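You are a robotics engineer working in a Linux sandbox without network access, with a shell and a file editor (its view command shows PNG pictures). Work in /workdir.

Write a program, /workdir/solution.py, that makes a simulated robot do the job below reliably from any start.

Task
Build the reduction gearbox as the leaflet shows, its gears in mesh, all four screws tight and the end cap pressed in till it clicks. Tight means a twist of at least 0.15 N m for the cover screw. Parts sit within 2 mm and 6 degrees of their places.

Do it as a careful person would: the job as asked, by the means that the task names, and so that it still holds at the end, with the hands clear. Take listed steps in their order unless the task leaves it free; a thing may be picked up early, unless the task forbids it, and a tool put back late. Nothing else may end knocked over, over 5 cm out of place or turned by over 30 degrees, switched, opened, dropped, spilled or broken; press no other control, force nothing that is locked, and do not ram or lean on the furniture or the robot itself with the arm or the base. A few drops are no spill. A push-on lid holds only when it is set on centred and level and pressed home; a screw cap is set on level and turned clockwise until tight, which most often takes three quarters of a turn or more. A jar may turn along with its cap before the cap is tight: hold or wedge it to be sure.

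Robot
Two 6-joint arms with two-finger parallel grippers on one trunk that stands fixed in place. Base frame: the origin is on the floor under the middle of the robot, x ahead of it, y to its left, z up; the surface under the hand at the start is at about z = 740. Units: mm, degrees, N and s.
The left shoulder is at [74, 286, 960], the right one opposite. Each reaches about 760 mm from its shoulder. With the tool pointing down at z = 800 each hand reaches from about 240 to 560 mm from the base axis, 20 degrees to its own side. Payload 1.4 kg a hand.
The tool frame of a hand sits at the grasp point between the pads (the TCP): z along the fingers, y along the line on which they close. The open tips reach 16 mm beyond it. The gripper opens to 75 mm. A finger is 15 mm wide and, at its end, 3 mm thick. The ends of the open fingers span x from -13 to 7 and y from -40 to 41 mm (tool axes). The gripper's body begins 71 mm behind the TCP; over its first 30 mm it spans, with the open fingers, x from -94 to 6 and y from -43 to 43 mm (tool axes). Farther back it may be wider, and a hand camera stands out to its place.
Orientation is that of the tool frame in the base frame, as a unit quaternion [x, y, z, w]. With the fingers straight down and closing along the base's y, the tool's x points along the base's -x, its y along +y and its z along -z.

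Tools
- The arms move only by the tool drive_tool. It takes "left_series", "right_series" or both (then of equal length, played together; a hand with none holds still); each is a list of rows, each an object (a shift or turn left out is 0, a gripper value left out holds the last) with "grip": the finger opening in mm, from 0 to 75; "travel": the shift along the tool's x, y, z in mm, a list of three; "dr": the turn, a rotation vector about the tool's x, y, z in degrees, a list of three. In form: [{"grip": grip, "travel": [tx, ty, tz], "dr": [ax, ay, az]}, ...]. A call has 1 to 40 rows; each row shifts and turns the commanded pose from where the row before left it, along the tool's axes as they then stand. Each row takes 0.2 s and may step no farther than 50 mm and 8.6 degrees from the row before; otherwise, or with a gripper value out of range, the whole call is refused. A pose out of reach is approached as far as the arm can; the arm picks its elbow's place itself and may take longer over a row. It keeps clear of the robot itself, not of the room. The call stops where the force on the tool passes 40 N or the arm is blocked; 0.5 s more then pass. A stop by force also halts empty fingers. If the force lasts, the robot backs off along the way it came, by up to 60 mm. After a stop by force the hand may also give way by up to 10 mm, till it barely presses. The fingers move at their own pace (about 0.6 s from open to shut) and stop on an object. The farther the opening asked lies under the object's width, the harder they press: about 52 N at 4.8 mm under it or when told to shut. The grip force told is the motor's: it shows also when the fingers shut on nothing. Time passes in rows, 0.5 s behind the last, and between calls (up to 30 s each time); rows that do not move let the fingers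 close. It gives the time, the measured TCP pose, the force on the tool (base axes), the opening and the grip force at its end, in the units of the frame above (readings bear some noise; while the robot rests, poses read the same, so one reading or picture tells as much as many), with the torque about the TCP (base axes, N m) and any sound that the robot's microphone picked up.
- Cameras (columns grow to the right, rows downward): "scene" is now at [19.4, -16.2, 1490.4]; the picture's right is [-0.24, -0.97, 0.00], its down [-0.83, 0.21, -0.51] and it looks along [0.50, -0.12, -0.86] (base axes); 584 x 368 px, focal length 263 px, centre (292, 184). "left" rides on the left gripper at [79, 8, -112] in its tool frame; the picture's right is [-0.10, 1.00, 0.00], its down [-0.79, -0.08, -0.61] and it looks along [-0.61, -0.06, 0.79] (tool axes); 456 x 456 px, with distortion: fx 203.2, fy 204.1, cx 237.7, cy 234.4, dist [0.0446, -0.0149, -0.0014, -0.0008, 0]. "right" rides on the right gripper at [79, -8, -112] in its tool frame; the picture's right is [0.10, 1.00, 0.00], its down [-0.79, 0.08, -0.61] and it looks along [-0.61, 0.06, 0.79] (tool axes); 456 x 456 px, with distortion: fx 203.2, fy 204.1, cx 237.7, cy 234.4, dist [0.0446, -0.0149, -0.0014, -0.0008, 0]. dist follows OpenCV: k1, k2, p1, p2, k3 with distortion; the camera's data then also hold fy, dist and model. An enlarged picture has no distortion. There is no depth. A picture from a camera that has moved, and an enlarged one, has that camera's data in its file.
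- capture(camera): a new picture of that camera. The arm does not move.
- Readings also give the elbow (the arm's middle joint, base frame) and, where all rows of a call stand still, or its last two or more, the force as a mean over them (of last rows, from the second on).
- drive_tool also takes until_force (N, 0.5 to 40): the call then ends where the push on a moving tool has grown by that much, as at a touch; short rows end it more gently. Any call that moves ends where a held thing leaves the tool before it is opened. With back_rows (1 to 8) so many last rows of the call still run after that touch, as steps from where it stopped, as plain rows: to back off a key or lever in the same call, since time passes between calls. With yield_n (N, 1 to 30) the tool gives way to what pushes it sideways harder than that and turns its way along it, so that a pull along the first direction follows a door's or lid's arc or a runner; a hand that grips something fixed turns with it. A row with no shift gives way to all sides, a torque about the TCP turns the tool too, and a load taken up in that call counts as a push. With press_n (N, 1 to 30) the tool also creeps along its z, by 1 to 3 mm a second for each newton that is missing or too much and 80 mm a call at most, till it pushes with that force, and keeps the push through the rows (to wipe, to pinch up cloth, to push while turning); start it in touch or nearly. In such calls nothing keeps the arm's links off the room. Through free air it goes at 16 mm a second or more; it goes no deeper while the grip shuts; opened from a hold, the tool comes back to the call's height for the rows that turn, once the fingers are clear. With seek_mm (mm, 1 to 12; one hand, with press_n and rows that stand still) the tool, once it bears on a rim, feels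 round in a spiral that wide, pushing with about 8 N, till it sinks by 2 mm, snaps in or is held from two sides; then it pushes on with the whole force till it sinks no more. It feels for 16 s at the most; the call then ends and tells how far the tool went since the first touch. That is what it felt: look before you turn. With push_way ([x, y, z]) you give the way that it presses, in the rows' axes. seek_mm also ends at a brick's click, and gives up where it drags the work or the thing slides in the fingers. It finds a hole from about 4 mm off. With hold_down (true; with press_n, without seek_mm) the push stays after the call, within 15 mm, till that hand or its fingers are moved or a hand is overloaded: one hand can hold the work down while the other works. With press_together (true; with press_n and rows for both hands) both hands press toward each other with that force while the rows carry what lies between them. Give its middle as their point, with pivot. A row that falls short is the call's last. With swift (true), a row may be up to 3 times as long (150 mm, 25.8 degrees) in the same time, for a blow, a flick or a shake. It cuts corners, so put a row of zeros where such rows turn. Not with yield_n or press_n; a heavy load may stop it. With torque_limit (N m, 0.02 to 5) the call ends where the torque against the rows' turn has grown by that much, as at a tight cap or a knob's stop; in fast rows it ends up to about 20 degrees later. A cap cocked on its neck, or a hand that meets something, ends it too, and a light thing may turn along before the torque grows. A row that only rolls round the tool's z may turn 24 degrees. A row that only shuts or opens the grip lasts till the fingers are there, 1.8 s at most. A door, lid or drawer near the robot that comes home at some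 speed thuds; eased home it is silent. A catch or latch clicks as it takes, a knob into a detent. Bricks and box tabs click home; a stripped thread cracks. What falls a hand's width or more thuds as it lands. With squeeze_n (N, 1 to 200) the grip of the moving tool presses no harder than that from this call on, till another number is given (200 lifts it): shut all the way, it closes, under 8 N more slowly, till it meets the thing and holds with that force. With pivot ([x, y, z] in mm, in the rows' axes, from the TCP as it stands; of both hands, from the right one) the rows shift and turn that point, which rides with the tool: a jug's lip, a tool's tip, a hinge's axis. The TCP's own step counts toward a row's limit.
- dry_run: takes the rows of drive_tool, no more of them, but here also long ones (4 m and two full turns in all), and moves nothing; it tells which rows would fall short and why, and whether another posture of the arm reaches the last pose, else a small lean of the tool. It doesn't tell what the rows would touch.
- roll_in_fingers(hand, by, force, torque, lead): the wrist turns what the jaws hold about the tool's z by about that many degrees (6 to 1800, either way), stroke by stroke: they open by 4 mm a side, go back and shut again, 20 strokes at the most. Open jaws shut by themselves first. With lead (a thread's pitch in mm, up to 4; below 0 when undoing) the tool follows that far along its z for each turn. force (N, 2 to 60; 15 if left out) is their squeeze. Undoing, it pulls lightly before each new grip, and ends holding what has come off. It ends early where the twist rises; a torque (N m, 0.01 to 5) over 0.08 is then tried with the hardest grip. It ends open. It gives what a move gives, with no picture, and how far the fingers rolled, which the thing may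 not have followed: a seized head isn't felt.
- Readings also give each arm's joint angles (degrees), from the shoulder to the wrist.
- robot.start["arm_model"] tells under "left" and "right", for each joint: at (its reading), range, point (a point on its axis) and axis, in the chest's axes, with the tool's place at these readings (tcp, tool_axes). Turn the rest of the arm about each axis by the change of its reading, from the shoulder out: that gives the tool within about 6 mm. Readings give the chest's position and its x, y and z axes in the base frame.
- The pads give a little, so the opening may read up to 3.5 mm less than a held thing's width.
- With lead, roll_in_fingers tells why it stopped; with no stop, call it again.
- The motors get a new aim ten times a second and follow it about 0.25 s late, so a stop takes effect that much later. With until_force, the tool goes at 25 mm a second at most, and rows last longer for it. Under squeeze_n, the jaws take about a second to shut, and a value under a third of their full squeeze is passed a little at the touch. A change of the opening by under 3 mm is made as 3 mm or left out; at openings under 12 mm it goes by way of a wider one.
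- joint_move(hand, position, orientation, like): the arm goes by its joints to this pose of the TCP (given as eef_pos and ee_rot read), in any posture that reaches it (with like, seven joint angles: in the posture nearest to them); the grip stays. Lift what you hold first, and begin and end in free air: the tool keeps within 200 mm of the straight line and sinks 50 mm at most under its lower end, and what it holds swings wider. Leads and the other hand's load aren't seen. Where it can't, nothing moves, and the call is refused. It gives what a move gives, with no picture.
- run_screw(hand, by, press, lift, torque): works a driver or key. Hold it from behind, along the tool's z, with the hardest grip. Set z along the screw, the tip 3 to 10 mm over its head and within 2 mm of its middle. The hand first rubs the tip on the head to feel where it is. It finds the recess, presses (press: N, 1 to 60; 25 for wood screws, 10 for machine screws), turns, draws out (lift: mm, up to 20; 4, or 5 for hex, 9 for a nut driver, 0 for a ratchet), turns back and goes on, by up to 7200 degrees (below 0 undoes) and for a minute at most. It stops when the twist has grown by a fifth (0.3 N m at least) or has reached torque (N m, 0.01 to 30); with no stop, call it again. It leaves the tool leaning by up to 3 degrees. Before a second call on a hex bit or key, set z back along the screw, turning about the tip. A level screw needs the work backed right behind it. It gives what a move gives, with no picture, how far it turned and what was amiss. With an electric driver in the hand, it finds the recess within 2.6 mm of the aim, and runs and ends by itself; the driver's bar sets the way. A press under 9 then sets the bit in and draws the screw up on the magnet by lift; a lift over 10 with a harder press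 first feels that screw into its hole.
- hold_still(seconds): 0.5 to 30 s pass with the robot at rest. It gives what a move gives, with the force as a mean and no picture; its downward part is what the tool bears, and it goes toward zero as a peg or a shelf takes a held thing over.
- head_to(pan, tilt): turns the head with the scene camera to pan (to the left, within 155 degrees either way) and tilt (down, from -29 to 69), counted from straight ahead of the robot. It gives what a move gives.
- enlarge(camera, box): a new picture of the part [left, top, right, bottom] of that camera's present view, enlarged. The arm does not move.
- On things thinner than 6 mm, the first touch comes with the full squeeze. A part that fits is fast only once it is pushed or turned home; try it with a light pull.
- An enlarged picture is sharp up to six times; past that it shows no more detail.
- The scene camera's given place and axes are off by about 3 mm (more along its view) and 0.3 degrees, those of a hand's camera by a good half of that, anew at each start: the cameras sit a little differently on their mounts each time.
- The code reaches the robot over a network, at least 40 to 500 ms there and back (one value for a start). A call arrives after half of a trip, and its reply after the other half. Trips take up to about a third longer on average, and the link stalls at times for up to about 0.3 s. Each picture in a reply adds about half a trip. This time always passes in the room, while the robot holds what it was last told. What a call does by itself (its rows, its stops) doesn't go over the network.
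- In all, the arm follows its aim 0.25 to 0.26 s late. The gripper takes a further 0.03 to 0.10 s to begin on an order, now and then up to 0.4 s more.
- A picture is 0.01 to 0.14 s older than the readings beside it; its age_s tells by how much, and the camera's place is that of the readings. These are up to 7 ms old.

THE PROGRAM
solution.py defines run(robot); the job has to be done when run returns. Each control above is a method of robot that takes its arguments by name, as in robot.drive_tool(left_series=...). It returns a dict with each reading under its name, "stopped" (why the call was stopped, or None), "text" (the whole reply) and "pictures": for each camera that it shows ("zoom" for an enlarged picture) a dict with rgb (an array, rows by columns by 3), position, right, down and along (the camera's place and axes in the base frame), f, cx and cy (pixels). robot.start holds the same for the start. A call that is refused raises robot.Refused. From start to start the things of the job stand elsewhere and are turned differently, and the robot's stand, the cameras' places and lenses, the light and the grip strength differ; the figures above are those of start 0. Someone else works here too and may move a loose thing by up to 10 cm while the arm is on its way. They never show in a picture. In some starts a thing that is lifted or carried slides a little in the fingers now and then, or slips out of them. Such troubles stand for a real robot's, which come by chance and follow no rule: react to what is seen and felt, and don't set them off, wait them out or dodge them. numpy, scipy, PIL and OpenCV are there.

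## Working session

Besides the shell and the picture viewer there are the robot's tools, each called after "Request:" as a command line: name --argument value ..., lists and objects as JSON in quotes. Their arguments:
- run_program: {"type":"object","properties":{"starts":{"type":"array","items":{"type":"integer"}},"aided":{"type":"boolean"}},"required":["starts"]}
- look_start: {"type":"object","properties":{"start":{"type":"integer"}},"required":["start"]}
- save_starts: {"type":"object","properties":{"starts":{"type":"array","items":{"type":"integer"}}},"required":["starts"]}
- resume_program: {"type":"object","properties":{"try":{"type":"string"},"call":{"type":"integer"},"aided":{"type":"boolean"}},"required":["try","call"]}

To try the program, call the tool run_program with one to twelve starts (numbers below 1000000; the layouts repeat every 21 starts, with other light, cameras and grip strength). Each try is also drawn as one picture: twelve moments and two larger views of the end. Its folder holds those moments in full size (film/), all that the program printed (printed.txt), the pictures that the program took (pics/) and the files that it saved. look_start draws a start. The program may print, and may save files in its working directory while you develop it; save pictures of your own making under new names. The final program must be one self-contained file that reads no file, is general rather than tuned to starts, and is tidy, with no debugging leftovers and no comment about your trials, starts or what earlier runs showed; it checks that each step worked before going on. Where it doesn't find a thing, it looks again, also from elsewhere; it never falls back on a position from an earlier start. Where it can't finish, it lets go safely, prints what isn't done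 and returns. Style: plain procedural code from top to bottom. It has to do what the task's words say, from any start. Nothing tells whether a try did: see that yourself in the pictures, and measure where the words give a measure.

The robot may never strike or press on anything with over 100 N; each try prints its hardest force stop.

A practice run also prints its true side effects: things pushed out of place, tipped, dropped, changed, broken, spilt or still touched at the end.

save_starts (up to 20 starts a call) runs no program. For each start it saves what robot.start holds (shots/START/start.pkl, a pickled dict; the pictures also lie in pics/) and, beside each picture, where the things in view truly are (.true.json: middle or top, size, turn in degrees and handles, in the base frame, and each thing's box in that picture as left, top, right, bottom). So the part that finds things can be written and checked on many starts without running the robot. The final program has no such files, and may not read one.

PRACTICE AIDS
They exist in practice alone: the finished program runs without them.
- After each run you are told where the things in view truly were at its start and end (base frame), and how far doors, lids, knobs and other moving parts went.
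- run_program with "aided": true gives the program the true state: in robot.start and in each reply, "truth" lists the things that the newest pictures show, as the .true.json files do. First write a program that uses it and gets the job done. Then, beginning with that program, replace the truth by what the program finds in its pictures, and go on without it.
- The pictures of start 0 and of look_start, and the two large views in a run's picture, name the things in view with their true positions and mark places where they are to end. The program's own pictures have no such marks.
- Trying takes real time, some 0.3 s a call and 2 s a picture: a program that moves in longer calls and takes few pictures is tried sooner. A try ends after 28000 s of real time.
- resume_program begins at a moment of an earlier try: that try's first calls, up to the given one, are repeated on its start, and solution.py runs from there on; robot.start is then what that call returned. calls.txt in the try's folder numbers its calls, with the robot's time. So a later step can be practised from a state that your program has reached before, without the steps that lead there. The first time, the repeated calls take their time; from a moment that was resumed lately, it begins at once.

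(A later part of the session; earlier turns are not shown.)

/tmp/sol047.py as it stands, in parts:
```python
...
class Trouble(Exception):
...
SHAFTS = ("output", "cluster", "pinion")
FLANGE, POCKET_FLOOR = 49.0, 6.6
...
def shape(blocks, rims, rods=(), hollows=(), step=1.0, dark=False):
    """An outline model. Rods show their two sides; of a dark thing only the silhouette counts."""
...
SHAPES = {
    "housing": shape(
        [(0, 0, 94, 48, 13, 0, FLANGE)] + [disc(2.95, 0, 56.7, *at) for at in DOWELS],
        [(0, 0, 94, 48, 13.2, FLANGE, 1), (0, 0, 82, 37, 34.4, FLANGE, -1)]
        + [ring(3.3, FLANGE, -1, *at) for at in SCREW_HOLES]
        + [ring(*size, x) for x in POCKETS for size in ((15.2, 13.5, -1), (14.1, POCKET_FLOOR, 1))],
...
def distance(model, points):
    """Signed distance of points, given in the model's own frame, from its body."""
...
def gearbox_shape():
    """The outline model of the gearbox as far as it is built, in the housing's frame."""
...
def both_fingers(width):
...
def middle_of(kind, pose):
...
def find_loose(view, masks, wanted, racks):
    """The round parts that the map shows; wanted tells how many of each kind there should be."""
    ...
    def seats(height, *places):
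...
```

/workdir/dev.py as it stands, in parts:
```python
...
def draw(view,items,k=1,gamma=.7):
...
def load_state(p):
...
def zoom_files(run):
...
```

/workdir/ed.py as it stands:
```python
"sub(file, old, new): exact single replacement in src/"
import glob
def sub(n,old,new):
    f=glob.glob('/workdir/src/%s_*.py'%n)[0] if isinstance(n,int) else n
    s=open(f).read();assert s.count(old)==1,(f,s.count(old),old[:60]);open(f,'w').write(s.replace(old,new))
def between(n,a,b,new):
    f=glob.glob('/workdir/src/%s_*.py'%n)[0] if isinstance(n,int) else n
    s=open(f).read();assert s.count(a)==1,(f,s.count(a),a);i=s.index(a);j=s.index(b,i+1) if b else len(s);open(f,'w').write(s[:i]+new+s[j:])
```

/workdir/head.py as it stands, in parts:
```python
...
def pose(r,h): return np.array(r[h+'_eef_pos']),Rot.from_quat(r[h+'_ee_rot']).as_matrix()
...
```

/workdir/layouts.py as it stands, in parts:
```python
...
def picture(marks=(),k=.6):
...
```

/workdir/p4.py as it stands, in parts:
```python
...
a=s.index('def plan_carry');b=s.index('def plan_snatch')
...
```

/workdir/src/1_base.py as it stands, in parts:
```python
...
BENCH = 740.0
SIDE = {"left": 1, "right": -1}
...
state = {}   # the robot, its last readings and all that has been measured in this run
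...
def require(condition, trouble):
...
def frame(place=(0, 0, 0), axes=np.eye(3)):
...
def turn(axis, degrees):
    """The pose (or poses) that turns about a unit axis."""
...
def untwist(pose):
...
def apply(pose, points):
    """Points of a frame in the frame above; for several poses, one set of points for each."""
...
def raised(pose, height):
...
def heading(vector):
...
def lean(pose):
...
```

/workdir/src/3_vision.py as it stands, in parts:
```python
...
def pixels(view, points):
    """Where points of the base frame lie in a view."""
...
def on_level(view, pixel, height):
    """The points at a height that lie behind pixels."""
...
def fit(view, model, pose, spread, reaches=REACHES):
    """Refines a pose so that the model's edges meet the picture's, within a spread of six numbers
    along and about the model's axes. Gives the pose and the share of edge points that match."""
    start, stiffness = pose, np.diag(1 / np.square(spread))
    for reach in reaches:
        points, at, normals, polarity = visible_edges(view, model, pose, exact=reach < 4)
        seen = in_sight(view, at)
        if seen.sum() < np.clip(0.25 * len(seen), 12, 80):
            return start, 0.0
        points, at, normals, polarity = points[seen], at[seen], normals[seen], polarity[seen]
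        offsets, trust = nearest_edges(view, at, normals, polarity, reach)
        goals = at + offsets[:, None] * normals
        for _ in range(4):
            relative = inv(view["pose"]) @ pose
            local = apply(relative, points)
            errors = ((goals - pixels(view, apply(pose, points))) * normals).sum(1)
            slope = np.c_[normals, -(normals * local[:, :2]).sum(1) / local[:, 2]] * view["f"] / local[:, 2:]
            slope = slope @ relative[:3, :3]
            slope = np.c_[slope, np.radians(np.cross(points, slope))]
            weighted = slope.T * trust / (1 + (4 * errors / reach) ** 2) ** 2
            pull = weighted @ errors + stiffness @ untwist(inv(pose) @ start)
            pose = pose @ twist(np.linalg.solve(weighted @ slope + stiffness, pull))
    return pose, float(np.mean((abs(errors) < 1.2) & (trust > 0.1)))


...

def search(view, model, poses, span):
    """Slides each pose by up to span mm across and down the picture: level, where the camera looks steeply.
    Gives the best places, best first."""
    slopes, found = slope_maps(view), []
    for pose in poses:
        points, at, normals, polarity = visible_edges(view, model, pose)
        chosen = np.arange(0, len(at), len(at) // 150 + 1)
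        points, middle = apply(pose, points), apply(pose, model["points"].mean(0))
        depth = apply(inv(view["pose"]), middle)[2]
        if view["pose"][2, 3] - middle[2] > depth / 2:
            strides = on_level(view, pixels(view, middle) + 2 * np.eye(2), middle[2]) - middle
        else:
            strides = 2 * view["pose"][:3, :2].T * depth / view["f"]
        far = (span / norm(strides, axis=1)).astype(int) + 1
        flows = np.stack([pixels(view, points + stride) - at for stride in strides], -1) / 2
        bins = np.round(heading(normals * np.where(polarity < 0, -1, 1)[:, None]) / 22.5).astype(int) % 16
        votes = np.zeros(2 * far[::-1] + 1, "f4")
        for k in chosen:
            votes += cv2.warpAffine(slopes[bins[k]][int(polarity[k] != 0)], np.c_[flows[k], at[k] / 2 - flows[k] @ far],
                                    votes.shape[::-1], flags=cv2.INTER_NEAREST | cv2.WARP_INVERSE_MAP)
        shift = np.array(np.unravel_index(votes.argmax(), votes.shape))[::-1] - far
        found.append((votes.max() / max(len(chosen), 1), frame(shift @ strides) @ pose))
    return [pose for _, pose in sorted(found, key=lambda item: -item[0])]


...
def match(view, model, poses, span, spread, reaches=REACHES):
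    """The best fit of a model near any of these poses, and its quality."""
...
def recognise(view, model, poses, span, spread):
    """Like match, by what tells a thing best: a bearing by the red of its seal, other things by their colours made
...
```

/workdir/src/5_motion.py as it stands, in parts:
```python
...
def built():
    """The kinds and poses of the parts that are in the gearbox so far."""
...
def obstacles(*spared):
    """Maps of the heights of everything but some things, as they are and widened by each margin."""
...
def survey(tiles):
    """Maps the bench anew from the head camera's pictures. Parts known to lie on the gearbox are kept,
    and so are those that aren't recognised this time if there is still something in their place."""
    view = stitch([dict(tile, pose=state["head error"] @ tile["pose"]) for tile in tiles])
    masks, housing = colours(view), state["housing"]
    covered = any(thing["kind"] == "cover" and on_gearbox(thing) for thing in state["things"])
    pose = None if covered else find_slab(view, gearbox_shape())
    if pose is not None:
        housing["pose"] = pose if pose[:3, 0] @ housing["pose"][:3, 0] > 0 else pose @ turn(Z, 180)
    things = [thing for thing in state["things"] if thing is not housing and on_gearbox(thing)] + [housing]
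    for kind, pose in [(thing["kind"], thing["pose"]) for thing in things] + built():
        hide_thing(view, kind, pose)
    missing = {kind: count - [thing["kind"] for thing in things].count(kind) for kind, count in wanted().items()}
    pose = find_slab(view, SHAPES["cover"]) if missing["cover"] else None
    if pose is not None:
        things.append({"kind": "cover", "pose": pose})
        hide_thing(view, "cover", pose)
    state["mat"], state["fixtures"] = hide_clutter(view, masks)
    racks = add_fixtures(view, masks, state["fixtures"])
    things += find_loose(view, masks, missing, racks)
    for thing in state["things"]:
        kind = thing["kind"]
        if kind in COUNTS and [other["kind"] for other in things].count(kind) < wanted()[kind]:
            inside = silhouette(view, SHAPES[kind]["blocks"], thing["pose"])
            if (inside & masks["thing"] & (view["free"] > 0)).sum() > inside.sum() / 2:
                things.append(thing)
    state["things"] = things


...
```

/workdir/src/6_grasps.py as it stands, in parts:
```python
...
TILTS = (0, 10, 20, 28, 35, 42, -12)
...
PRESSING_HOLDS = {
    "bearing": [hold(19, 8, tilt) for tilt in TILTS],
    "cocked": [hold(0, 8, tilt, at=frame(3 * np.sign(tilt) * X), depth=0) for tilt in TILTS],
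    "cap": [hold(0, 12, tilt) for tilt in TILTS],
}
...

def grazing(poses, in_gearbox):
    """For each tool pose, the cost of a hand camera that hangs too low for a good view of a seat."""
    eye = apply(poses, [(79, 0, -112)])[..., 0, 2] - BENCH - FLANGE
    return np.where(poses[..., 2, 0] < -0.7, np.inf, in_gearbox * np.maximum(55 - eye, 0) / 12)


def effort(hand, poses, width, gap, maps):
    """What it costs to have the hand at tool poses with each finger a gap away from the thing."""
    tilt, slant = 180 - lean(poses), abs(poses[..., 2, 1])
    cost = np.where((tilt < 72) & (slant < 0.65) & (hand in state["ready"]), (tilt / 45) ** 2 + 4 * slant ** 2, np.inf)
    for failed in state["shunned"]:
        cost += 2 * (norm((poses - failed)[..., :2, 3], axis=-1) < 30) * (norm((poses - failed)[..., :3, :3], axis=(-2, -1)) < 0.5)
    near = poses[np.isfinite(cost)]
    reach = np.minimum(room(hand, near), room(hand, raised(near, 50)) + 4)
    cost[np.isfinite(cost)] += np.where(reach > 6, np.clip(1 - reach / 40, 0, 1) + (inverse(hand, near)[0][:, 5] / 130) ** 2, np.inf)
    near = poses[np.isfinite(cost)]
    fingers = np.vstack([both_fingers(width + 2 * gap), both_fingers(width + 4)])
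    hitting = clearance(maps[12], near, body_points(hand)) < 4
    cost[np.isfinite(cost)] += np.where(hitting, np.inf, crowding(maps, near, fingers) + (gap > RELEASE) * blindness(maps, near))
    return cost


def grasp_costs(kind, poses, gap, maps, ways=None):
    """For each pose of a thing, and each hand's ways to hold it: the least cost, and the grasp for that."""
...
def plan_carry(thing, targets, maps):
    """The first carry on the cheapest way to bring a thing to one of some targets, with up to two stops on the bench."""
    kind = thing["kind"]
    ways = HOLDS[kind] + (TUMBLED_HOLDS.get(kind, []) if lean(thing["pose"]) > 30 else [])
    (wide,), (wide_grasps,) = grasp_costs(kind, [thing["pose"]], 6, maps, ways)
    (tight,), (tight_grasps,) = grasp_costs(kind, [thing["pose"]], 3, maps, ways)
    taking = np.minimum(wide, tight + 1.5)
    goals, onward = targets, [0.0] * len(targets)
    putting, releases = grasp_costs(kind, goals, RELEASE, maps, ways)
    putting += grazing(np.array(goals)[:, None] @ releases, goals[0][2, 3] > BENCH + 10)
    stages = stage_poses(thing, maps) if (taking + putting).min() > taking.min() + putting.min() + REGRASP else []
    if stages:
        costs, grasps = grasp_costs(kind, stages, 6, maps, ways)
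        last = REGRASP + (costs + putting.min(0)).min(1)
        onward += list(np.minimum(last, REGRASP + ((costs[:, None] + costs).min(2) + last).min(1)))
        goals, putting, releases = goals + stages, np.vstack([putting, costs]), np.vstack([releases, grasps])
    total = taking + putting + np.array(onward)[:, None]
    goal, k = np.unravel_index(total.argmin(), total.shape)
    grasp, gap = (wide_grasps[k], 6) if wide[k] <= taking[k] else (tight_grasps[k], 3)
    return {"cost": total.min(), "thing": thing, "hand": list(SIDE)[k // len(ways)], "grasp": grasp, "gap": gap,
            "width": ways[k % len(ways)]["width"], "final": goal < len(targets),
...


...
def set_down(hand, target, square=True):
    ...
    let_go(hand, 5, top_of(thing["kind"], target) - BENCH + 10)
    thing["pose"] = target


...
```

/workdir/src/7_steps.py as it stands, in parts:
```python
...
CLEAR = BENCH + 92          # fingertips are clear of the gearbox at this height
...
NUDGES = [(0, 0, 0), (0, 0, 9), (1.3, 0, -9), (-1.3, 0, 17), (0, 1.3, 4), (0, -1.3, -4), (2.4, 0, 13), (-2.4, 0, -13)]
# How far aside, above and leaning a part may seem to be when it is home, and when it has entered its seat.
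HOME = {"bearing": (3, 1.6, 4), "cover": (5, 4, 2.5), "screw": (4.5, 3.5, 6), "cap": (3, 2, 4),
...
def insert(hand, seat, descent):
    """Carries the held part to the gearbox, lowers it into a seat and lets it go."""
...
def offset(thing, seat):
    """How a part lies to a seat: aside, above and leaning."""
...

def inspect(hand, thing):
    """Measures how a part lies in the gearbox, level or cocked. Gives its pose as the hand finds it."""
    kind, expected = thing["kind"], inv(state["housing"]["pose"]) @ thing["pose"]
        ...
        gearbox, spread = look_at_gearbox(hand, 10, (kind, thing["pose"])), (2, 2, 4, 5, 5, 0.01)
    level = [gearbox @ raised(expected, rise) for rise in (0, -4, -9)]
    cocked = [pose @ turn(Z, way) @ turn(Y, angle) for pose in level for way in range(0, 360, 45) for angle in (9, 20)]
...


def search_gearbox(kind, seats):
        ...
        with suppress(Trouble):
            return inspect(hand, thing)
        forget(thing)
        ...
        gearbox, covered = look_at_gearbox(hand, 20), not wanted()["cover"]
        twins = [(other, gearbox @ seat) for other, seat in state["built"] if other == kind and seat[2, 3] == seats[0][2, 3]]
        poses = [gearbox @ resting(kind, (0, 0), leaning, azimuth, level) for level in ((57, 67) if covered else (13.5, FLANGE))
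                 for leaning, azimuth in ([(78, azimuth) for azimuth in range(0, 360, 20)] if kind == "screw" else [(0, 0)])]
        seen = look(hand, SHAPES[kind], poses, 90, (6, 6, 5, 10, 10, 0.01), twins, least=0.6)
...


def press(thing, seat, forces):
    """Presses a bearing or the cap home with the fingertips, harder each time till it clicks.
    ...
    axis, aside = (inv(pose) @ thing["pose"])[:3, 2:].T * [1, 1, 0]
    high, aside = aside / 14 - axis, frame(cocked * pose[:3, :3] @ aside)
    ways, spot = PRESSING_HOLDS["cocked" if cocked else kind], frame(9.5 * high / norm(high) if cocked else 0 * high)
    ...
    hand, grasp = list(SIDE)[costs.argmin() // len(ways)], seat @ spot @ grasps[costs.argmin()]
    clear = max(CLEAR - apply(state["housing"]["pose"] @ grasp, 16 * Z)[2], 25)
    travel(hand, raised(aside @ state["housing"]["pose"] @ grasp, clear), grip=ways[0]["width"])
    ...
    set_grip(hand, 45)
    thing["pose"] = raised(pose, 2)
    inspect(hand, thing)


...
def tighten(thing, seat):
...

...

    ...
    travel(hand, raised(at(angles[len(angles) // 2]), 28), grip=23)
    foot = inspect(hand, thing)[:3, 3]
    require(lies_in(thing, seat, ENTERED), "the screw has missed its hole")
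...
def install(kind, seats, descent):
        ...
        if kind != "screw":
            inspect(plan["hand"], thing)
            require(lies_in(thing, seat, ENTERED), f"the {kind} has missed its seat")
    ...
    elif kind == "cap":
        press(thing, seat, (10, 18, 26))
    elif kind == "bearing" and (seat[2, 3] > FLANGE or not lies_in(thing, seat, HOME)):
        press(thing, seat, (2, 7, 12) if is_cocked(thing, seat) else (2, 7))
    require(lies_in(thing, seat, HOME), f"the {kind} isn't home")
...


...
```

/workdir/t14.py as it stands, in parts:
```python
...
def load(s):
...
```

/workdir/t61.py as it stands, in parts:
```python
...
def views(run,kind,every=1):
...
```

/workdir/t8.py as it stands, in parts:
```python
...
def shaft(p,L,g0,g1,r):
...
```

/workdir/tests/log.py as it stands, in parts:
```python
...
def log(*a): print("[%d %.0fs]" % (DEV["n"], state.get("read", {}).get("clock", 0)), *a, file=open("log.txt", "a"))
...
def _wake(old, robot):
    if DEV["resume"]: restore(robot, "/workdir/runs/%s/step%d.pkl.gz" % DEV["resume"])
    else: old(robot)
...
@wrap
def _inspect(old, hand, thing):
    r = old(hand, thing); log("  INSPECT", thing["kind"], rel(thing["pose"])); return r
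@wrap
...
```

```bash
cd /workdir && cat t61.py | head -40; cat > /tmp/e3.py <<'EOF'
import sys;sys.path.insert(0,'/workdir')
from ed import *
sub(3,'np.clip(0.25 * len(seen), 12, 80)','np.clip(0.25 * len(seen), 12, 40)')
sub(3,'''def search(view, model, poses, span):
    """Slides each pose by up to span mm across and down the picture: level, where the camera looks steeply.
    Gives the best places, best first."""''','''def displacement(view, point, shifts):
    """How far a point moves with shifts of its pixel: level where the camera looks steeply, else across the view."""
    depth = apply(inv(view["pose"]), point)[2]
    if view["pose"][2, 3] - point[2] > depth / 2:
        return on_level(view, pixels(view, point) + shifts, point[2]) - point
    return shifts @ view["pose"][:3, :2].T * depth / view["f"]


def search(view, model, poses, span):
    """Slides each pose by up to span mm across and down the picture. Gives the best places, best first."""''')
between(3,'''        depth = apply(inv(view["pose"]), middle)[2]
        if view["pose"][2, 3] - middle[2]''','''        far = (span''','''        strides = displacement(view, middle, 2 * np.eye(2))
''')
sub(3,'frame(shift @ strides) @ pose','frame(displacement(view, middle, 2 * shift)) @ pose')
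# shafts seen along their axis
between(6,'def grazing(poses, in_gearbox):','def effort(','''def poor_sight(kind, poses, in_gearbox):
    """For each tool pose, the cost of a hand camera that hangs too low for a good view of a seat, or looks along a shaft."""
    eye = apply(poses, [(79, 0, -112)])[..., 0, 2] - BENCH - FLANGE
    cost = np.maximum(55 - eye, 0) / 12 + 5 * (kind in SHAFTS) * (poses[..., 2, 0] > 0.4)
    return np.where(poses[..., 2, 0] < -0.7, np.inf, in_gearbox * cost)


''')
sub(6,'grazing(np.array(goals)','poor_sight(kind, np.array(goals)')
# things that were set down keep their known pose
sub(6,'''    thing["pose"] = target
''','''    thing.update(pose=target, placed=True)
''')
sub(5,'''    things += find_loose(view, masks, missing, racks)
    for thing in state["things"]:
        kind = thing["kind"]
''','''    things += find_loose(view, masks, missing, racks)
    for thing in state["things"]:
        kind = thing["kind"]
        for other in things if thing.get("placed") else ():
            if other["kind"] == kind and norm((middle_of(kind, other["pose"]) - middle_of(kind, thing["pose"]))[:2]) < 12:
                other.update(thing)
''')
# inspect: never guess below the seat
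sub(7,'''def inspect(hand, thing):
    """Measures how a part lies in the gearbox, level or cocked.''','''def inspect(hand, thing, seat):
    """Measures how a part lies in its seat, level or cocked.''')
sub(7,'''    level = [gearbox @ raised(expected, rise) for rise in (0, -4, -9)]''','''    level = [gearbox @ raised(expected, -min(drop, offset(thing, seat)[1])) for drop in (0, 4, 9)]''')
sub(7,'return inspect(hand, thing)','return inspect(hand, thing, seat)')
sub(7,'''raised(pose, 2)
    inspect(hand, thing)''','''raised(pose, 2)
    inspect(hand, thing, seat)''')
sub(7,'foot = inspect(hand, thing)[:3, 3]','foot = inspect(hand, thing, seat)[:3, 3]')
sub(7,'''@ seat
    inspect(hand, thing)''','''@ seat
    inspect(hand, thing, seat)''')
sub(7,'inspect(plan["hand"], thing)','inspect(plan["hand"], thing, seat)')
sub('/workdir/tests/log.py','''def _inspect(old, hand, thing):
    r = old(hand, thing);''','''def _inspect(old, hand, thing, seat):
    r = old(hand, thing, seat);''')
EOF
python /tmp/e3.py
```

```text
"regression of screw looks with another colour mix"
from dev import *
import dev
def views(run,kind,every=1):
    F=pickle.load(open(run+'/fits.pkl','rb'));L=pickle.load(open(run+'/looks.pkl','rb'));Z_=zoom_files(run);first={}
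    for x in F: first.setdefault(x[0],x)
    for n,poses,(span,spread) in L:
        x=first.get(n)
        if x is None or x[1]!=kind or n not in Z_: continue
        rgb=cv2.GaussianBlur(cv2.imread(Z_[n])[:,:,::-1].astype('f4'),(0,0),.7)
        free=np.unpackbits(x[8])[:rgb.shape[0]*rgb.shape[1]].reshape(rgb.shape[:2]).astype('f4')
        yield n,dict(rgb=rgb,pose=x[2],f=x[3],centre=x[4],free=free),poses,span,spread
if __name__=='__main__':
  ims=[];tot=[]
  for run in sorted(glob.glob('runs/034_start*')):
    for n,v,poses,span,spread in views(run,'screw'):
        if poses[0][2,3]>775: continue
        rgb=v['rgb'];m=SHAPES['screw']
        a=match(recoloured(v,3*rgb-2*rgb.mean(2,keepdims=True)),m,poses,span,spread)
        b=match(recoloured(v,3*rgb-2*rgb.mean(2,keepdims=True)+5*np.maximum(rgb[...,2:]-1.1*rgb[...,1:2],0)),m,poses,span,spread)
        d=norm(middle_of('screw',a[0])-middle_of('screw',b[0]));tot.append((a[1],b[1],d))
        if d>1.5 or abs(a[1]-b[1])>.12:
            print(run[5:],n,'%.2f %.2f d %.1f'%(a[1],b[1],d),'lean %.0f'%lean(poses[0]))
            if d>1.5: ims+=[draw(v,[('screw',a[0])],.5),draw(v,[('screw',b[0])],.5)]
  print(len(tot),np.mean(tot,0));mont(ims[:36],'v/a.png',6,1)
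```

```bash
cd /workdir && cat > t74.py <<'EOF'
"deep cocked bearing: clearance of the pressing finger"
from dev import *
for run in ('052_172','052_169','052_179','052_178'):
    load_state(run+'/step9');state['shunned']=[]
    seat=frame([0,0,55]);pose=state['housing']['pose']@seat;cover=[p for k,p in built() if k=='cover'][0];maps=obstacles()
    for radius,level in ((9.5,9),(9.5,1.6),(8,1.6),(8,0)):
        o=[]
        for way in range(0,360,45):
            spot=frame(radius*turn(Z,way)[:3,0]);ways=PRESSING_HOLDS['cocked']
            (c,),(g,)=grasp_costs('bearing',[raised(pose@spot,level)],0,maps,ways);k=c.argmin()
            P=apply(inv(cover)@raised(pose@spot,1)@g[k],np.vstack([np.linspace(a,b,8) for a,b in zip(both_fingers(0)[:-1],both_fingers(0)[1:]) if norm(a-b)<9]))
            o.append('%.1f/%s%d/%.1f'%(c[k],'lr'[k//len(ways)],TILTS[k%len(ways)],distance(SHAPES['cover'],P).min()))
        print(run,radius,level,' '.join(o))
EOF
python t74.py
```

```text
052_172 9.5 9 0.0/r0/-1.6 0.0/r0/-1.8 0.0/r0/-0.9 0.0/r0/-1.3 0.0/r0/-1.8 0.0/r0/-1.7 0.0/r0/-0.3 0.0/r0/-1.7
052_172 9.5 1.6 4.7/r28/-0.2 2.9/l42/1.3 1.9/l35/1.6 1.7/r20/2.7 1.5/r20/2.2 1.5/r20/2.2 1.9/r20/2.7 4.8/r-12/0.3
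052_172 8 1.6 2.2/r-12/0.9 1.9/r-12/0.9 1.8/r20/2.7 1.4/r10/2.6 1.4/r10/2.6 1.4/r10/3.1 1.7/r20/2.7 2.2/l42/1.4
052_172 8 0 4.9/r35/1.5 2.3/l42/1.9 1.9/l35/2.5 1.5/r10/3.1 1.4/r10/3.1 1.4/r10/3.1 1.7/r10/3.1 4.7/r-12/0.9
052_169 9.5 9 0.1/l10/-1.3 0.0/l0/-0.9 0.0/l0/-0.3 0.0/l0/-1.7 0.0/l0/-1.6 0.0/l0/-1.7 0.0/l0/-0.9 0.0/l0/-1.8
052_169 9.5 1.6 4.7/l28/-0.2 4.7/l-12/-0.0 1.9/l20/2.7 1.5/l20/2.2 1.5/l20/2.7 1.7/l20/2.7 1.7/r28/1.9 2.1/r35/1.6
052_169 8 1.6 2.2/l42/1.7 1.9/l20/2.6 1.7/l20/2.7 1.4/l10/2.6 1.4/l10/3.1 1.5/l10/3.1 1.7/l-12/0.9 1.7/r28/2.3
052_169 8 0 4.7/r28/1.7 2.3/l20/2.7 1.8/l10/3.1 1.4/l10/3.1 1.4/l10/3.1 1.5/l10/3.1 1.7/r28/2.8 1.8/r28/2.4
052_179 9.5 9 0.1/r10/-1.3 0.1/r10/-0.8 0.0/r0/-1.7 0.0/r0/-1.6 0.0/r0/-1.7 0.0/r0/-1.3 0.0/r10/-1.3 0.1/r10/-1.3
052_179 9.5 1.6 1.7/l20/2.2 1.5/l20/2.2 1.5/l20/2.2 1.5/r20/2.7 1.6/r20/2.7 1.8/r20/2.2 4.7/l28/-0.2 4.7/r28/-0.2
052_179 8 1.6 1.5/l20/2.7 1.5/l20/3.2 1.4/r10/2.6 1.4/r10/3.1 1.4/r10/2.6 1.6/r10/2.6 2.1/r-12/0.9 2.2/r42/1.7
052_179 8 0 1.7/l20/3.2 1.5/l20/3.2 1.5/r10/3.1 1.4/r10/3.1 1.4/r10/3.1 1.7/r20/2.7 4.6/r10/1.9 4.7/l28/2.3
052_178 9.5 9 0.2/l20/1.7 0.2/l20/2.2 0.2/l20/1.3 0.2/r20/1.7 0.2/r20/1.1 0.2/r20/-0.3 0.2/r20/-0.7 0.2/r20/-0.7
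052_178 9.5 1.6 1.6/l20/2.7 1.5/l20/2.7 1.5/r20/2.2 1.5/r20/2.7 1.8/r20/2.7 2.9/r20/2.2 4.7/r28/-0.2 2.0/l28/1.9
052_178 8 1.6 1.5/l20/3.2 1.5/l20/3.2 1.5/r10/2.6 1.5/r20/2.7 1.6/r20/2.7 2.1/r28/2.3 2.2/r42/1.4 1.6/l20/2.6
052_178 8 0 1.5/l20/3.2 1.5/l20/3.2 1.5/r10/3.1 1.5/r20/3.2 1.7/r20/3.2 2.9/r20/3.2 4.7/l28/1.7 1.8/l28/2.4
```

```bash
cd /workdir && cat > t75.py <<'EOF'
"regression of all looks: logged result vs present code"
from dev import *
import re
for run in sys.argv[1:]:
    F=pickle.load(open(run+'/fits.pkl','rb'));L=pickle.load(open(run+'/looks.pkl','rb'));Z_=zoom_files(run);first={};bestf={}
    for x in F: first.setdefault(x[0],x)
    Q={int(m[1]):(float(m[2]),m[3]) for m in (re.match(r'\[(\d+) .*look . \w+ q (\S+) (.*)',l) for l in open(run+'/log.txt')) if m}
    tot=[]
    for n,poses,(span,spread) in L:
        x=first.get(n)
        if x is None or n not in Z_ or (np.max(span)<12 and Q[n][0]>.5): continue
        if isinstance(x[1],list): state['built']=x[1];m=gearbox_shape();kind='gearbox'
        else: m=SHAPES[x[1]];kind=x[1]
        rgb=cv2.GaussianBlur(cv2.imread(Z_[n])[:,:,::-1].astype('f4'),(0,0),.7)
        free=np.unpackbits(x[8])[:rgb.shape[0]*rgb.shape[1]].reshape(rgb.shape[:2]).astype('f4')
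        p,q=recognise(dict(rgb=rgb,pose=x[2],f=x[3],centre=x[4],free=free),m,poses,span,spread)
        tot.append((Q[n][0],q));u=untwist(inv(poses[0])@p).round(1)
        old=np.array(Q[n][1].strip('[]').split(),float) if Q[n][1]!='None' else None
        if abs(q-Q[n][0])>.12 or old is not None and norm(old[:3]-u[:3])>2.5: print(run[5:],n,kind,'%.2f -> %.2f'%(Q[n][0],q),Q[n][1],u,flush=True)
    print(run,len(tot),np.mean(tot,0),flush=True)
EOF
(timeout 550 python t75.py runs/052_start1{69,73,79,68,70,71} > /tmp/r1.txt 2>&1 & timeout 550 python t75.py runs/052_start1{76,72,74,75,77,78} > /tmp/r2.txt 2>&1; wait); cat /tmp/r1.txt /tmp/r2.txt | sed -E 's/ +/ /g'
```

```text
052_start169 262 cover 0.00 -> 1.00 None [ 1.9 0.2 0.1 0. -0. 0.2]
052_start169 474 bearing 0.23 -> 1.00 None [-25.3 -3.9 0.3 0.1 0.1 -0. ]
052_start169 476 bearing 0.28 -> 1.00 None [-25.2 -4.3 0.2 -0. 0.1 0. ]
052_start169 600 screw 0.87 -> 0.70 [ 0.9 -0.4 3.4 -0. -0.1 0. ] [ 1. -0.5 3.3 -0. -0.2 0. ]
052_start169 668 screw 0.92 -> 0.69 [-4.9 -1.4 -1.4 0.1 -0. -0. ] [-4.9 -1.4 -1.4 0. -0.1 -0. ]
runs/052_start169 52 [0.85 0.89]
052_start173 527 bearing 0.19 -> 1.00 None [-16.5 19.7 0.1 0.1 -0. 0. ]
052_start173 529 bearing 0.23 -> 1.00 None [-16.5 19.6 0.1 0.1 -0. -0. ]
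052_start173 547 bearing 0.28 -> 1.00 None [-9.8 24.4 0.5 -0. -0.3 -0. ]
052_start173 549 bearing 0.34 -> 1.00 None [-9.7 24.4 0.6 -0. -0.3 -0. ]
runs/052_start173 56 [0.86 0.92]
052_start179 621 screw 0.88 -> 0.69 [-3.6 -0.9 -1.5 -0.1 0. 0. ] [-3.6 -0.9 -1.5 -0.2 -0. 0. ]
052_start179 636 gearbox 0.00 -> 0.89 None [ 0.1 0.2 0.6 0.1 0.3 -0.1]
052_start179 889 screw 0.15 -> 0.27 None [ 6.7 -0. -3.2 0.9 -0.5 -0. ]
052_start179 911 screw 0.35 -> 0.14 None [ 0.2 -1.9 -8.8 0.8 0.5 0. ]
runs/052_start179 82 [0.72 0.73]
runs/052_start168 51 [0.87 0.87]
052_start170 449 screw 0.86 -> 0.64 [ 0.6 -1.5 -2. -0. -0. 0. ] [ 0.6 -1.5 -2. -0. -0. 0. ]
052_start170 522 screw 0.96 -> 0.69 [ 1.2 -0.6 -2.1 0. 0.1 -0. ] [ 1.3 -0.6 -2.1 0.1 0.1 0. ]
runs/052_start170 40 [0.9 0.89]
runs/052_start171 39 [0.92 0.92]
052_start176 193 pinion 0.00 -> 0.93 None [-0.5 0.3 0.7 0.1 -0.1 -0. ]
052_start176 194 pinion 0.42 -> 0.93 None [-0.5 0.3 0.8 0. -0.1 0. ]
052_start176 196 pinion 0.00 -> 0.74 None [-0.6 0.2 0.1 0. 0.1 0. ]
052_start176 197 pinion 0.45 -> 0.66 None [ 0.4 0.1 -0.3 -0.1 -0.5 -0. ]
052_start176 277 pinion 0.00 -> 0.95 None [-0.2 -0.1 0.9 -0. 0. 0. ]
052_start176 278 pinion 0.48 -> 0.95 None [-0.2 -0. 1. 0.1 0. -0. ]
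052_start176 280 pinion 0.00 -> 0.93 None [-0.3 0.1 0.7 0.1 0.2 0. ]
052_start176 281 pinion 0.44 -> 0.95 None [-0.2 0.1 0.6 0.1 0.2 -0. ]
052_start176 294 pinion 0.44 -> 0.47 [ -14.4 -0.3 57.7 -165.5 7. -53.9] [-21.5 2.6 64.6 166. -5.4 45. ]
052_start176 305 pinion 0.00 -> 0.92 None [-0.3 0.5 -0.3 0.5 0.1 0. ]
052_start176 306 pinion 0.46 -> 0.92 None [-0.3 0.5 -0.3 0.5 0.1 0. ]
052_start176 308 pinion 0.22 -> 0.72 None [ 0.1 0.6 -0.3 0.5 -0.7 -0. ]
052_start176 322 pinion 0.31 -> 0.45 None [-10.4 1.4 53.4 173.9 -0.2 21.8]
052_start176 332 pinion 0.34 -> 0.92 None [ 0.2 -0. 0.2 -0.1 0.2 -0. ]
052_start176 333 pinion 0.41 -> 0.90 None [ 0.2 -0. 0.1 -0.1 0.2 -0. ]
052_start176 335 pinion 0.12 -> 0.78 None [ 0.2 -0.4 -0.5 -0.4 0.3 -0. ]
052_start176 336 pinion 0.42 -> 0.72 None [ 0.5 -0.9 -0.6 -0.8 0.1 -0. ]
052_start176 557 screw 0.64 -> 0.98 [ 1.7 -0.1 2.2 -0. 3. -0. ] [ 2.6 -0.2 0.3 -0.3 0.3 -0. ]
052_start176 680 screw 0.89 -> 0.65 [-1.4 -0.9 -1.7 -0. -0.1 0. ] [-1.4 -0.9 -1.7 -0. -0.1 -0. ]
052_start176 761 screw 0.65 -> 0.99 [ 5.1 -2. 3.7 0.9 1.9 -0. ] [ 6. -2.2 1. 0.3 -1. -0. ]
runs/052_start176 70 [0.71 0.85]
052_start172 611 screw 0.55 -> 0.75 [1.4 3.6 1.4 0.3 2.5 0. ] [ 2.2 3.5 -0.4 -0. 0.1 -0. ]
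runs/052_start172 56 [0.87 0.87]
052_start174 533 screw 0.84 -> 0.71 [-2.1 -0.5 -1.7 -0.1 0. 0. ] [-2. -0.4 -1.7 0. 0. -0. ]
052_start174 598 screw 0.95 -> 0.71 [-1.5 0.5 -2.4 -0. -0. 0. ] [-1.5 0.5 -2.4 -0.1 -0. -0. ]
runs/052_start174 45 [0.88 0.87]
052_start175 733 screw 0.52 -> 0.68 None [ 27.1 -35.9 107.4 -172.5 1.1 37.9]
runs/052_start175 50 [0.87 0.87]
052_start177 171 bearing 0.25 -> 0.09 None [-16.2 -40.2 -2.4 0. 0.1 -0. ]
runs/052_start177 49 [0.86 0.86]
052_start178 426 screw 0.95 -> 0.69 [-1.6 -2.7 -2.6 0.1 -0. -0. ] [-1.6 -2.7 -2.5 0.1 -0. -0. ]
runs/052_start178 45 [0.88 0.87]
```

```bash
cd /workdir && python - <<'EOF'
from ed import *
between(7,'''    high, aside = aside / 14 - axis''','''    clear = max(CLEAR - apply(state["housing"]["pose"] @ grasp''','''    high, aside = turn(Z, heading(aside / 14 - axis))[:3, 0], frame(cocked * pose[:3, :3] @ aside)
    ways, touches = PRESSING_HOLDS["cocked" if cocked else kind], COCKED_TOUCHES if cocked else np.array([(0, 9, 0)])
    spots = frame(touches[:, :1] * high)
    costs, grasps = grasp_costs(kind, raised(pose @ spots, touches[:, 1]), 0, obstacles(thing), ways)
    costs += touches[:, 2:] + np.repeat([0.5 * (hand in state["parked"]) for hand in SIDE], len(ways))
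    require(np.isfinite(costs.min()), f"the {kind} can't be reached for pressing")
    touch, k = np.unravel_index(costs.argmin(), costs.shape)
    hand, grasp = list(SIDE)[k // len(ways)], seat @ spots[touch] @ grasps[touch, k]
''')
sub(7,'''# How far aside, above and leaning''','''# Where to touch a cocked bearing: how far from its middle, how near to its seat the fingers can follow it, and a cost.
COCKED_TOUCHES = np.array([(8, 1.5, 0), (9.5, 9, 6)])
# How far aside, above and leaning''')
EOF
cat > t76.py <<'EOF'
from dev import *
from t61 import views
load_state('052_175/step14')
for n,v,poses,span,spread in views('runs/052_start175','screw'):
    if n==733:
        p,q=recognise(v,SHAPES['screw'],poses,span,spread);print(q,(inv(state['housing']['pose'])@p)[:3,3],lean(p))
        im=draw(v,[('screw',p)],1.5);im[cv2.resize(v['free'],im.shape[1::-1])<.5]//=2;cv2.imwrite('v/a.png',im)
EOF
python t76.py;  awk -F'[][ ]' '$2>=705 && $2<=745' runs/052_start175/log.txt | cut -c1-200 | sed -E "s/ < \[.*//; s/ +/ /g"
```

```text
0.6754385964912281 [ 96.09 -35.91  59.11] 78.0388130996932
[707 1187s] scanned [array([ 509., -555., 743.])]
[707 1187s] plan screw [ 509. -555. 743.] lean 77 left cost inf final w 13 gap 6 tilts -76 0 0.4s
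[707 1187s] SNATCH [ 509. -555. 743.] cost 5.14 right 25 [ 12. 1. 16. 153. 78. -20.] [ 446. -310.]
[707 1187s] RAKE plan [ 509. -555. 743.] cost inf
[707 1187s] PICK screw right
[709 1194s] look r screw q 0.83 [ 1.6 -0.8 -1. 0.6 -0.2 -1.7]
[711 1195s] look r screw q 0.66 [-0.4 0.8 0.5 -1.5 0.3 1.7]
[713 1197s] look r screw q 0.66 [-0.5 -1.9 0. 0.7 0.3 -0. ]
[715 1198s] look r screw q 0.70 [-0.4 -0.6 0.4 -0.8 -0.1 -0. ]
[718 1202s] let go 4.5
[720 1204s] TROUBLE the fingers have missed the screw
[727 1209s] SURVEY 10s yaw 103.2 hou[474 -75] cap[ 658 -186]
[727 1209s] SCAN gearbox screw
[729 1227s] look r gearbox q 0.89 [ 0.6 1.3 0.1 -0.4 -0.7 0. ]
[730 1227s] look r screw q 0.24 None
[731 1227s] look r screw q 0.28 None
[731 1227s] TROUBLE the screw isn't seen in its seat
[732 1227s] look r gearbox q 0.89 [ 1. -0.9 1.4 -0.2 -0.8 0.1]
[733 1227s] look r screw q 0.52 None
[733 1227s] scanned []
[733 1227s] SCAN screw
[739 1246s] scanned [array([ 507., -546., 744.])]
[739 1246s] plan screw [ 507. -546. 744.] lean 78 right cost 5.73 final w 13 gap 6 tilts 14 -63 2.1s
[739 1246s] PICK screw right
[741 1253s] look r screw q 0.90 [ 1.5 -1. -2. -0.6 -1.6 0. ]
[743 1255s] look r screw q 0.83 [-0.1 -0.3 0.4 0.1 -0.2 0. ]
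[745 1256s] look r screw q 0.85 [ 0.2 0.9 0.5 0. 0.2 -0. ]
```

View /workdir/v/a.png

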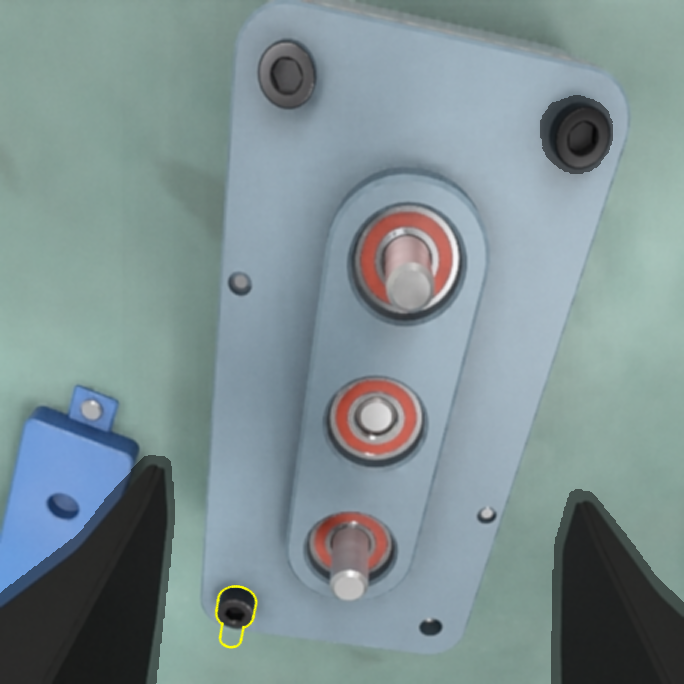

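```bash
cd /workdir && for s in $(seq 168 179); do echo "== $s: $(grep -c 'torque grew' runs/052_start$s/log.txt) torque stops; $(grep HEARD runs/052_start$s/log.txt | cut -c1-60| tr '\n' ';') | $(grep -A100 'STEP 15' runs/052_start$s/log.txt | grep -E 'strain' | sed -E 's/.*strain \[([^]]*)\].*/\1/' | awk '{printf "%s ",$3}') $(grep INSPECT runs/052_start$s/log.txt | tail -1)"; done; grep -h "stroke \[" runs/052_start1*/log.txt | awk '{print $NF}' | sort -n | awk '{a[NR]=$1} END{print NR,a[1],a[int(NR*.02)],a[int(NR*.1)],a[int(NR*.5)],a[NR]}'
```

```text
== 168: 8 torque stops; [818 1676s] HEARD snap; | -10.  [822 1680s]   INSPECT cap [ 0.01 -0.19 62.88] lean 1.2
== 169: 8 torque stops; [860 1939s] HEARD snap; | -10.  [864 1942s]   INSPECT cap [ 0.06  0.73 62.38] lean 0.2
== 170: 8 torque stops; [718 1266s] HEARD snap; | -10.  [722 1269s]   INSPECT cap [ 0.46 -0.7  62.23] lean 0.6
== 171: 8 torque stops; [719 1211s] HEARD snap; | -10.  [723 1213s]   INSPECT cap [-0.05 -0.47 62.83] lean 1.2
== 172: 8 torque stops; [919 1686s] HEARD snap; | -10.  [923 1688s]   INSPECT cap [ 0.1  -0.15 61.83] lean 0.7
== 173: 8 torque stops; [1033 1810s] HEARD snap; | -10.  [1037 1814s]   INSPECT cap [ 0.13 -0.79 62.38] lean 0.7
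== 174: 8 torque stops; [798 1443s] HEARD snap; | -10.  [802 1446s]   INSPECT cap [ 0.56 -0.27 62.4 ] lean 0.4
== 175: 8 torque stops; [859 1479s] HEARD snap; | -10.  [863 1482s]   INSPECT cap [ 0.3  -0.16 62.58] lean 0.7
== 176: 10 torque stops; [1003 2169s] HEARD snap; | -10.  [1007 2172s]   INSPECT cap [-0.11 -0.69 62.07] lean 0.3
== 177: 8 torque stops; [842 1549s] HEARD snap; | -10.  [846 1551s]   INSPECT cap [-0.16 -0.8  61.93] lean 0.5
== 178: 8 torque stops; [818 1401s] HEARD snap; | -10.  [822 1403s]   INSPECT cap [-0.46  0.23 62.81] lean 0.4
== 179: 8 torque stops; [1061 1936s] HEARD snap; | -10.  [1065 1938s]   INSPECT cap [-0.43 -0.1  62.73] lean 1.1
636 -0.36 -0.25 -0.04 0.05 0.27
```

```bash
cd /workdir && python - <<'EOF'
from ed import *
sub(7,'''        twins = [(other, gearbox @ seat) for other, seat in state["built"] if other == kind and seat[2, 3] == seats[0][2, 3]]
''','''        twins = [(other, gearbox @ seat) for other, seat in state["built"]
                 if other == kind and abs(seat - seats[0])[2, 3] < 1]
''')
sub(7,'''        press(thing, seat, (10, 18, 26))
''','''        press(thing, seat, (10, 18, 26))
        require("snap" in state["heard"], "the cap hasn't clicked")
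''')
EOF
awk 'length>120 {print FILENAME":"FNR": "$0}' src/*.py | sed 's/^src\///' | cut -c1-230; python -m pyflakes --version 2>&1 | head -1
```

```text
2_shapes.py:74:         [(0, 0, *size, CHAMFER) for size in ((93.75, 47.8, 12.7, 0.35), (93.75, 47.8, 12.7, 6.75), (92.7, 46.8, 12, 7.9),
5_motion.py:60:     """Tool poses up, across at the lowest level that clears everything, and down to the goal, with a halt at each corner."""
5_motion.py:137:         return np.r_[(np.array(misses) / [1, 1, 1.3, 0.35, 0.35, 0.25]).ravel(), numbers[:3] / [5, 5, 1], numbers[3:] / 1.7]
5_motion.py:221:             if other["kind"] == kind and norm((middle_of(kind, other["pose"]) - middle_of(kind, thing["pose"]))[:2]) < 12:
6_grasps.py:32:             ways += [hold(width, -0.5 - 0.21 * height, tilt, across * along, at, 3) for tilt in (-15, 0, 15, 28, 36, 43, 48)]
6_grasps.py:79:     """For each tool pose, the cost of a hand camera that hangs too low for a good view of a seat, or looks along a shaft."""
6_grasps.py:90:         cost += 2 * (norm((poses - failed)[..., :2, 3], axis=-1) < 30) * (norm((poses - failed)[..., :3, :3], axis=(-2, -1)) < 0.5)
6_grasps.py:93:     cost[np.isfinite(cost)] += np.where(reach > 6, np.clip(1 - reach / 40, 0, 1) + (inverse(hand, near)[0][:, 5] / 130) ** 2, np.inf)
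6_grasps.py:97:     cost[np.isfinite(cost)] += np.where(hitting, np.inf, crowding(maps, near, fingers) + (gap > RELEASE) * blindness(maps, near))
6_grasps.py:115:     """For each spot of the map: its place, the free space round it (below zero within things) and how far it is from an arm."""
6_grasps.py:146:     """The first carry on the cheapest way to bring a thing to one of some targets, with up to two stops on the bench."""
6_grasps.py:178:                 plans.append({"cost": total.min(), "thing": thing, "hand": hand, "grasp": way["pose"], "gap": 4, "askew": True,
6_grasps.py:219:             plans.append({"cost": cost.min(), "thing": thing, "hand": hand, "touch": touches[cost.argmin()], "stroke": stroke})
6_grasps.py:234:         cost[~look_up(cv2.erode(state["mat"].astype("u1"), round_kernel(margin)), apply(paths[:, -1], rim)).all(1)] += price
6_grasps.py:248:         starting = np.array([effort(hand, thing["pose"] @ way["pose"][None], way["width"], 6, maps)[0] + way["cost"] for way in ways])
6_grasps.py:250:             total = cost[cheapest] + way["cost"] + 2 * effort(hand, paths[cheapest, ::2] @ way["pose"], way["width"], 6, maps).max(1)
6_grasps.py:253:                           "width": way["width"], "path": paths[k], "in way": [parts[n] for n in np.flatnonzero(in_way[k])]})
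7_steps.py:48:     it on a spiral, and a gear that stands on teeth also to and fro. Tells whether it got down; if not, it is lifted back."""
7_steps.py:140:         poses = [gearbox @ resting(kind, (0, 0), leaning, azimuth, level) for level in ((57, 67) if covered else (13.5, FLANGE))
7_steps.py:141:                  for leaning, azimuth in ([(78, azimuth) for azimuth in range(0, 360, 20)] if kind == "screw" else [(0, 0)])]
7_steps.py:189:             stroke = max((run[good] for run, good in zip(*(np.split(each, np.flatnonzero(~fine)) for each in (angles, fine)))), key=len)
7_steps.py:228:     move(hand, [raised(at(angle), 28) for angle in np.r_[angles[0], arc(angles[0], angles[len(angles) // 2])]], swift=True)
7_steps.py:262:     seats = [seat for seat in seats if not any(other in SHAFTS and kind in SHAFTS and np.allclose(seat[:2, 3], taken[:2, 3])
7_steps.py:279:         plan = fetch([thing] if on_gearbox(thing) else loose(kind), [state["housing"]["pose"] @ raised(seat, rise) for seat in seats])
9_run.py:9:     steps += [("floor bearing", install, "bearing", seats(POCKET_FLOOR, (x, 0)), DESCENTS["floor bearing"]) for x in POCKETS]
9_run.py:14:     steps += [("cover bearing", install, "bearing", seats(FLANGE + 6, (x, 0)), DESCENTS["end bearing" if x else "middle bearing"])
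python3.13: No module named pyflakes
```

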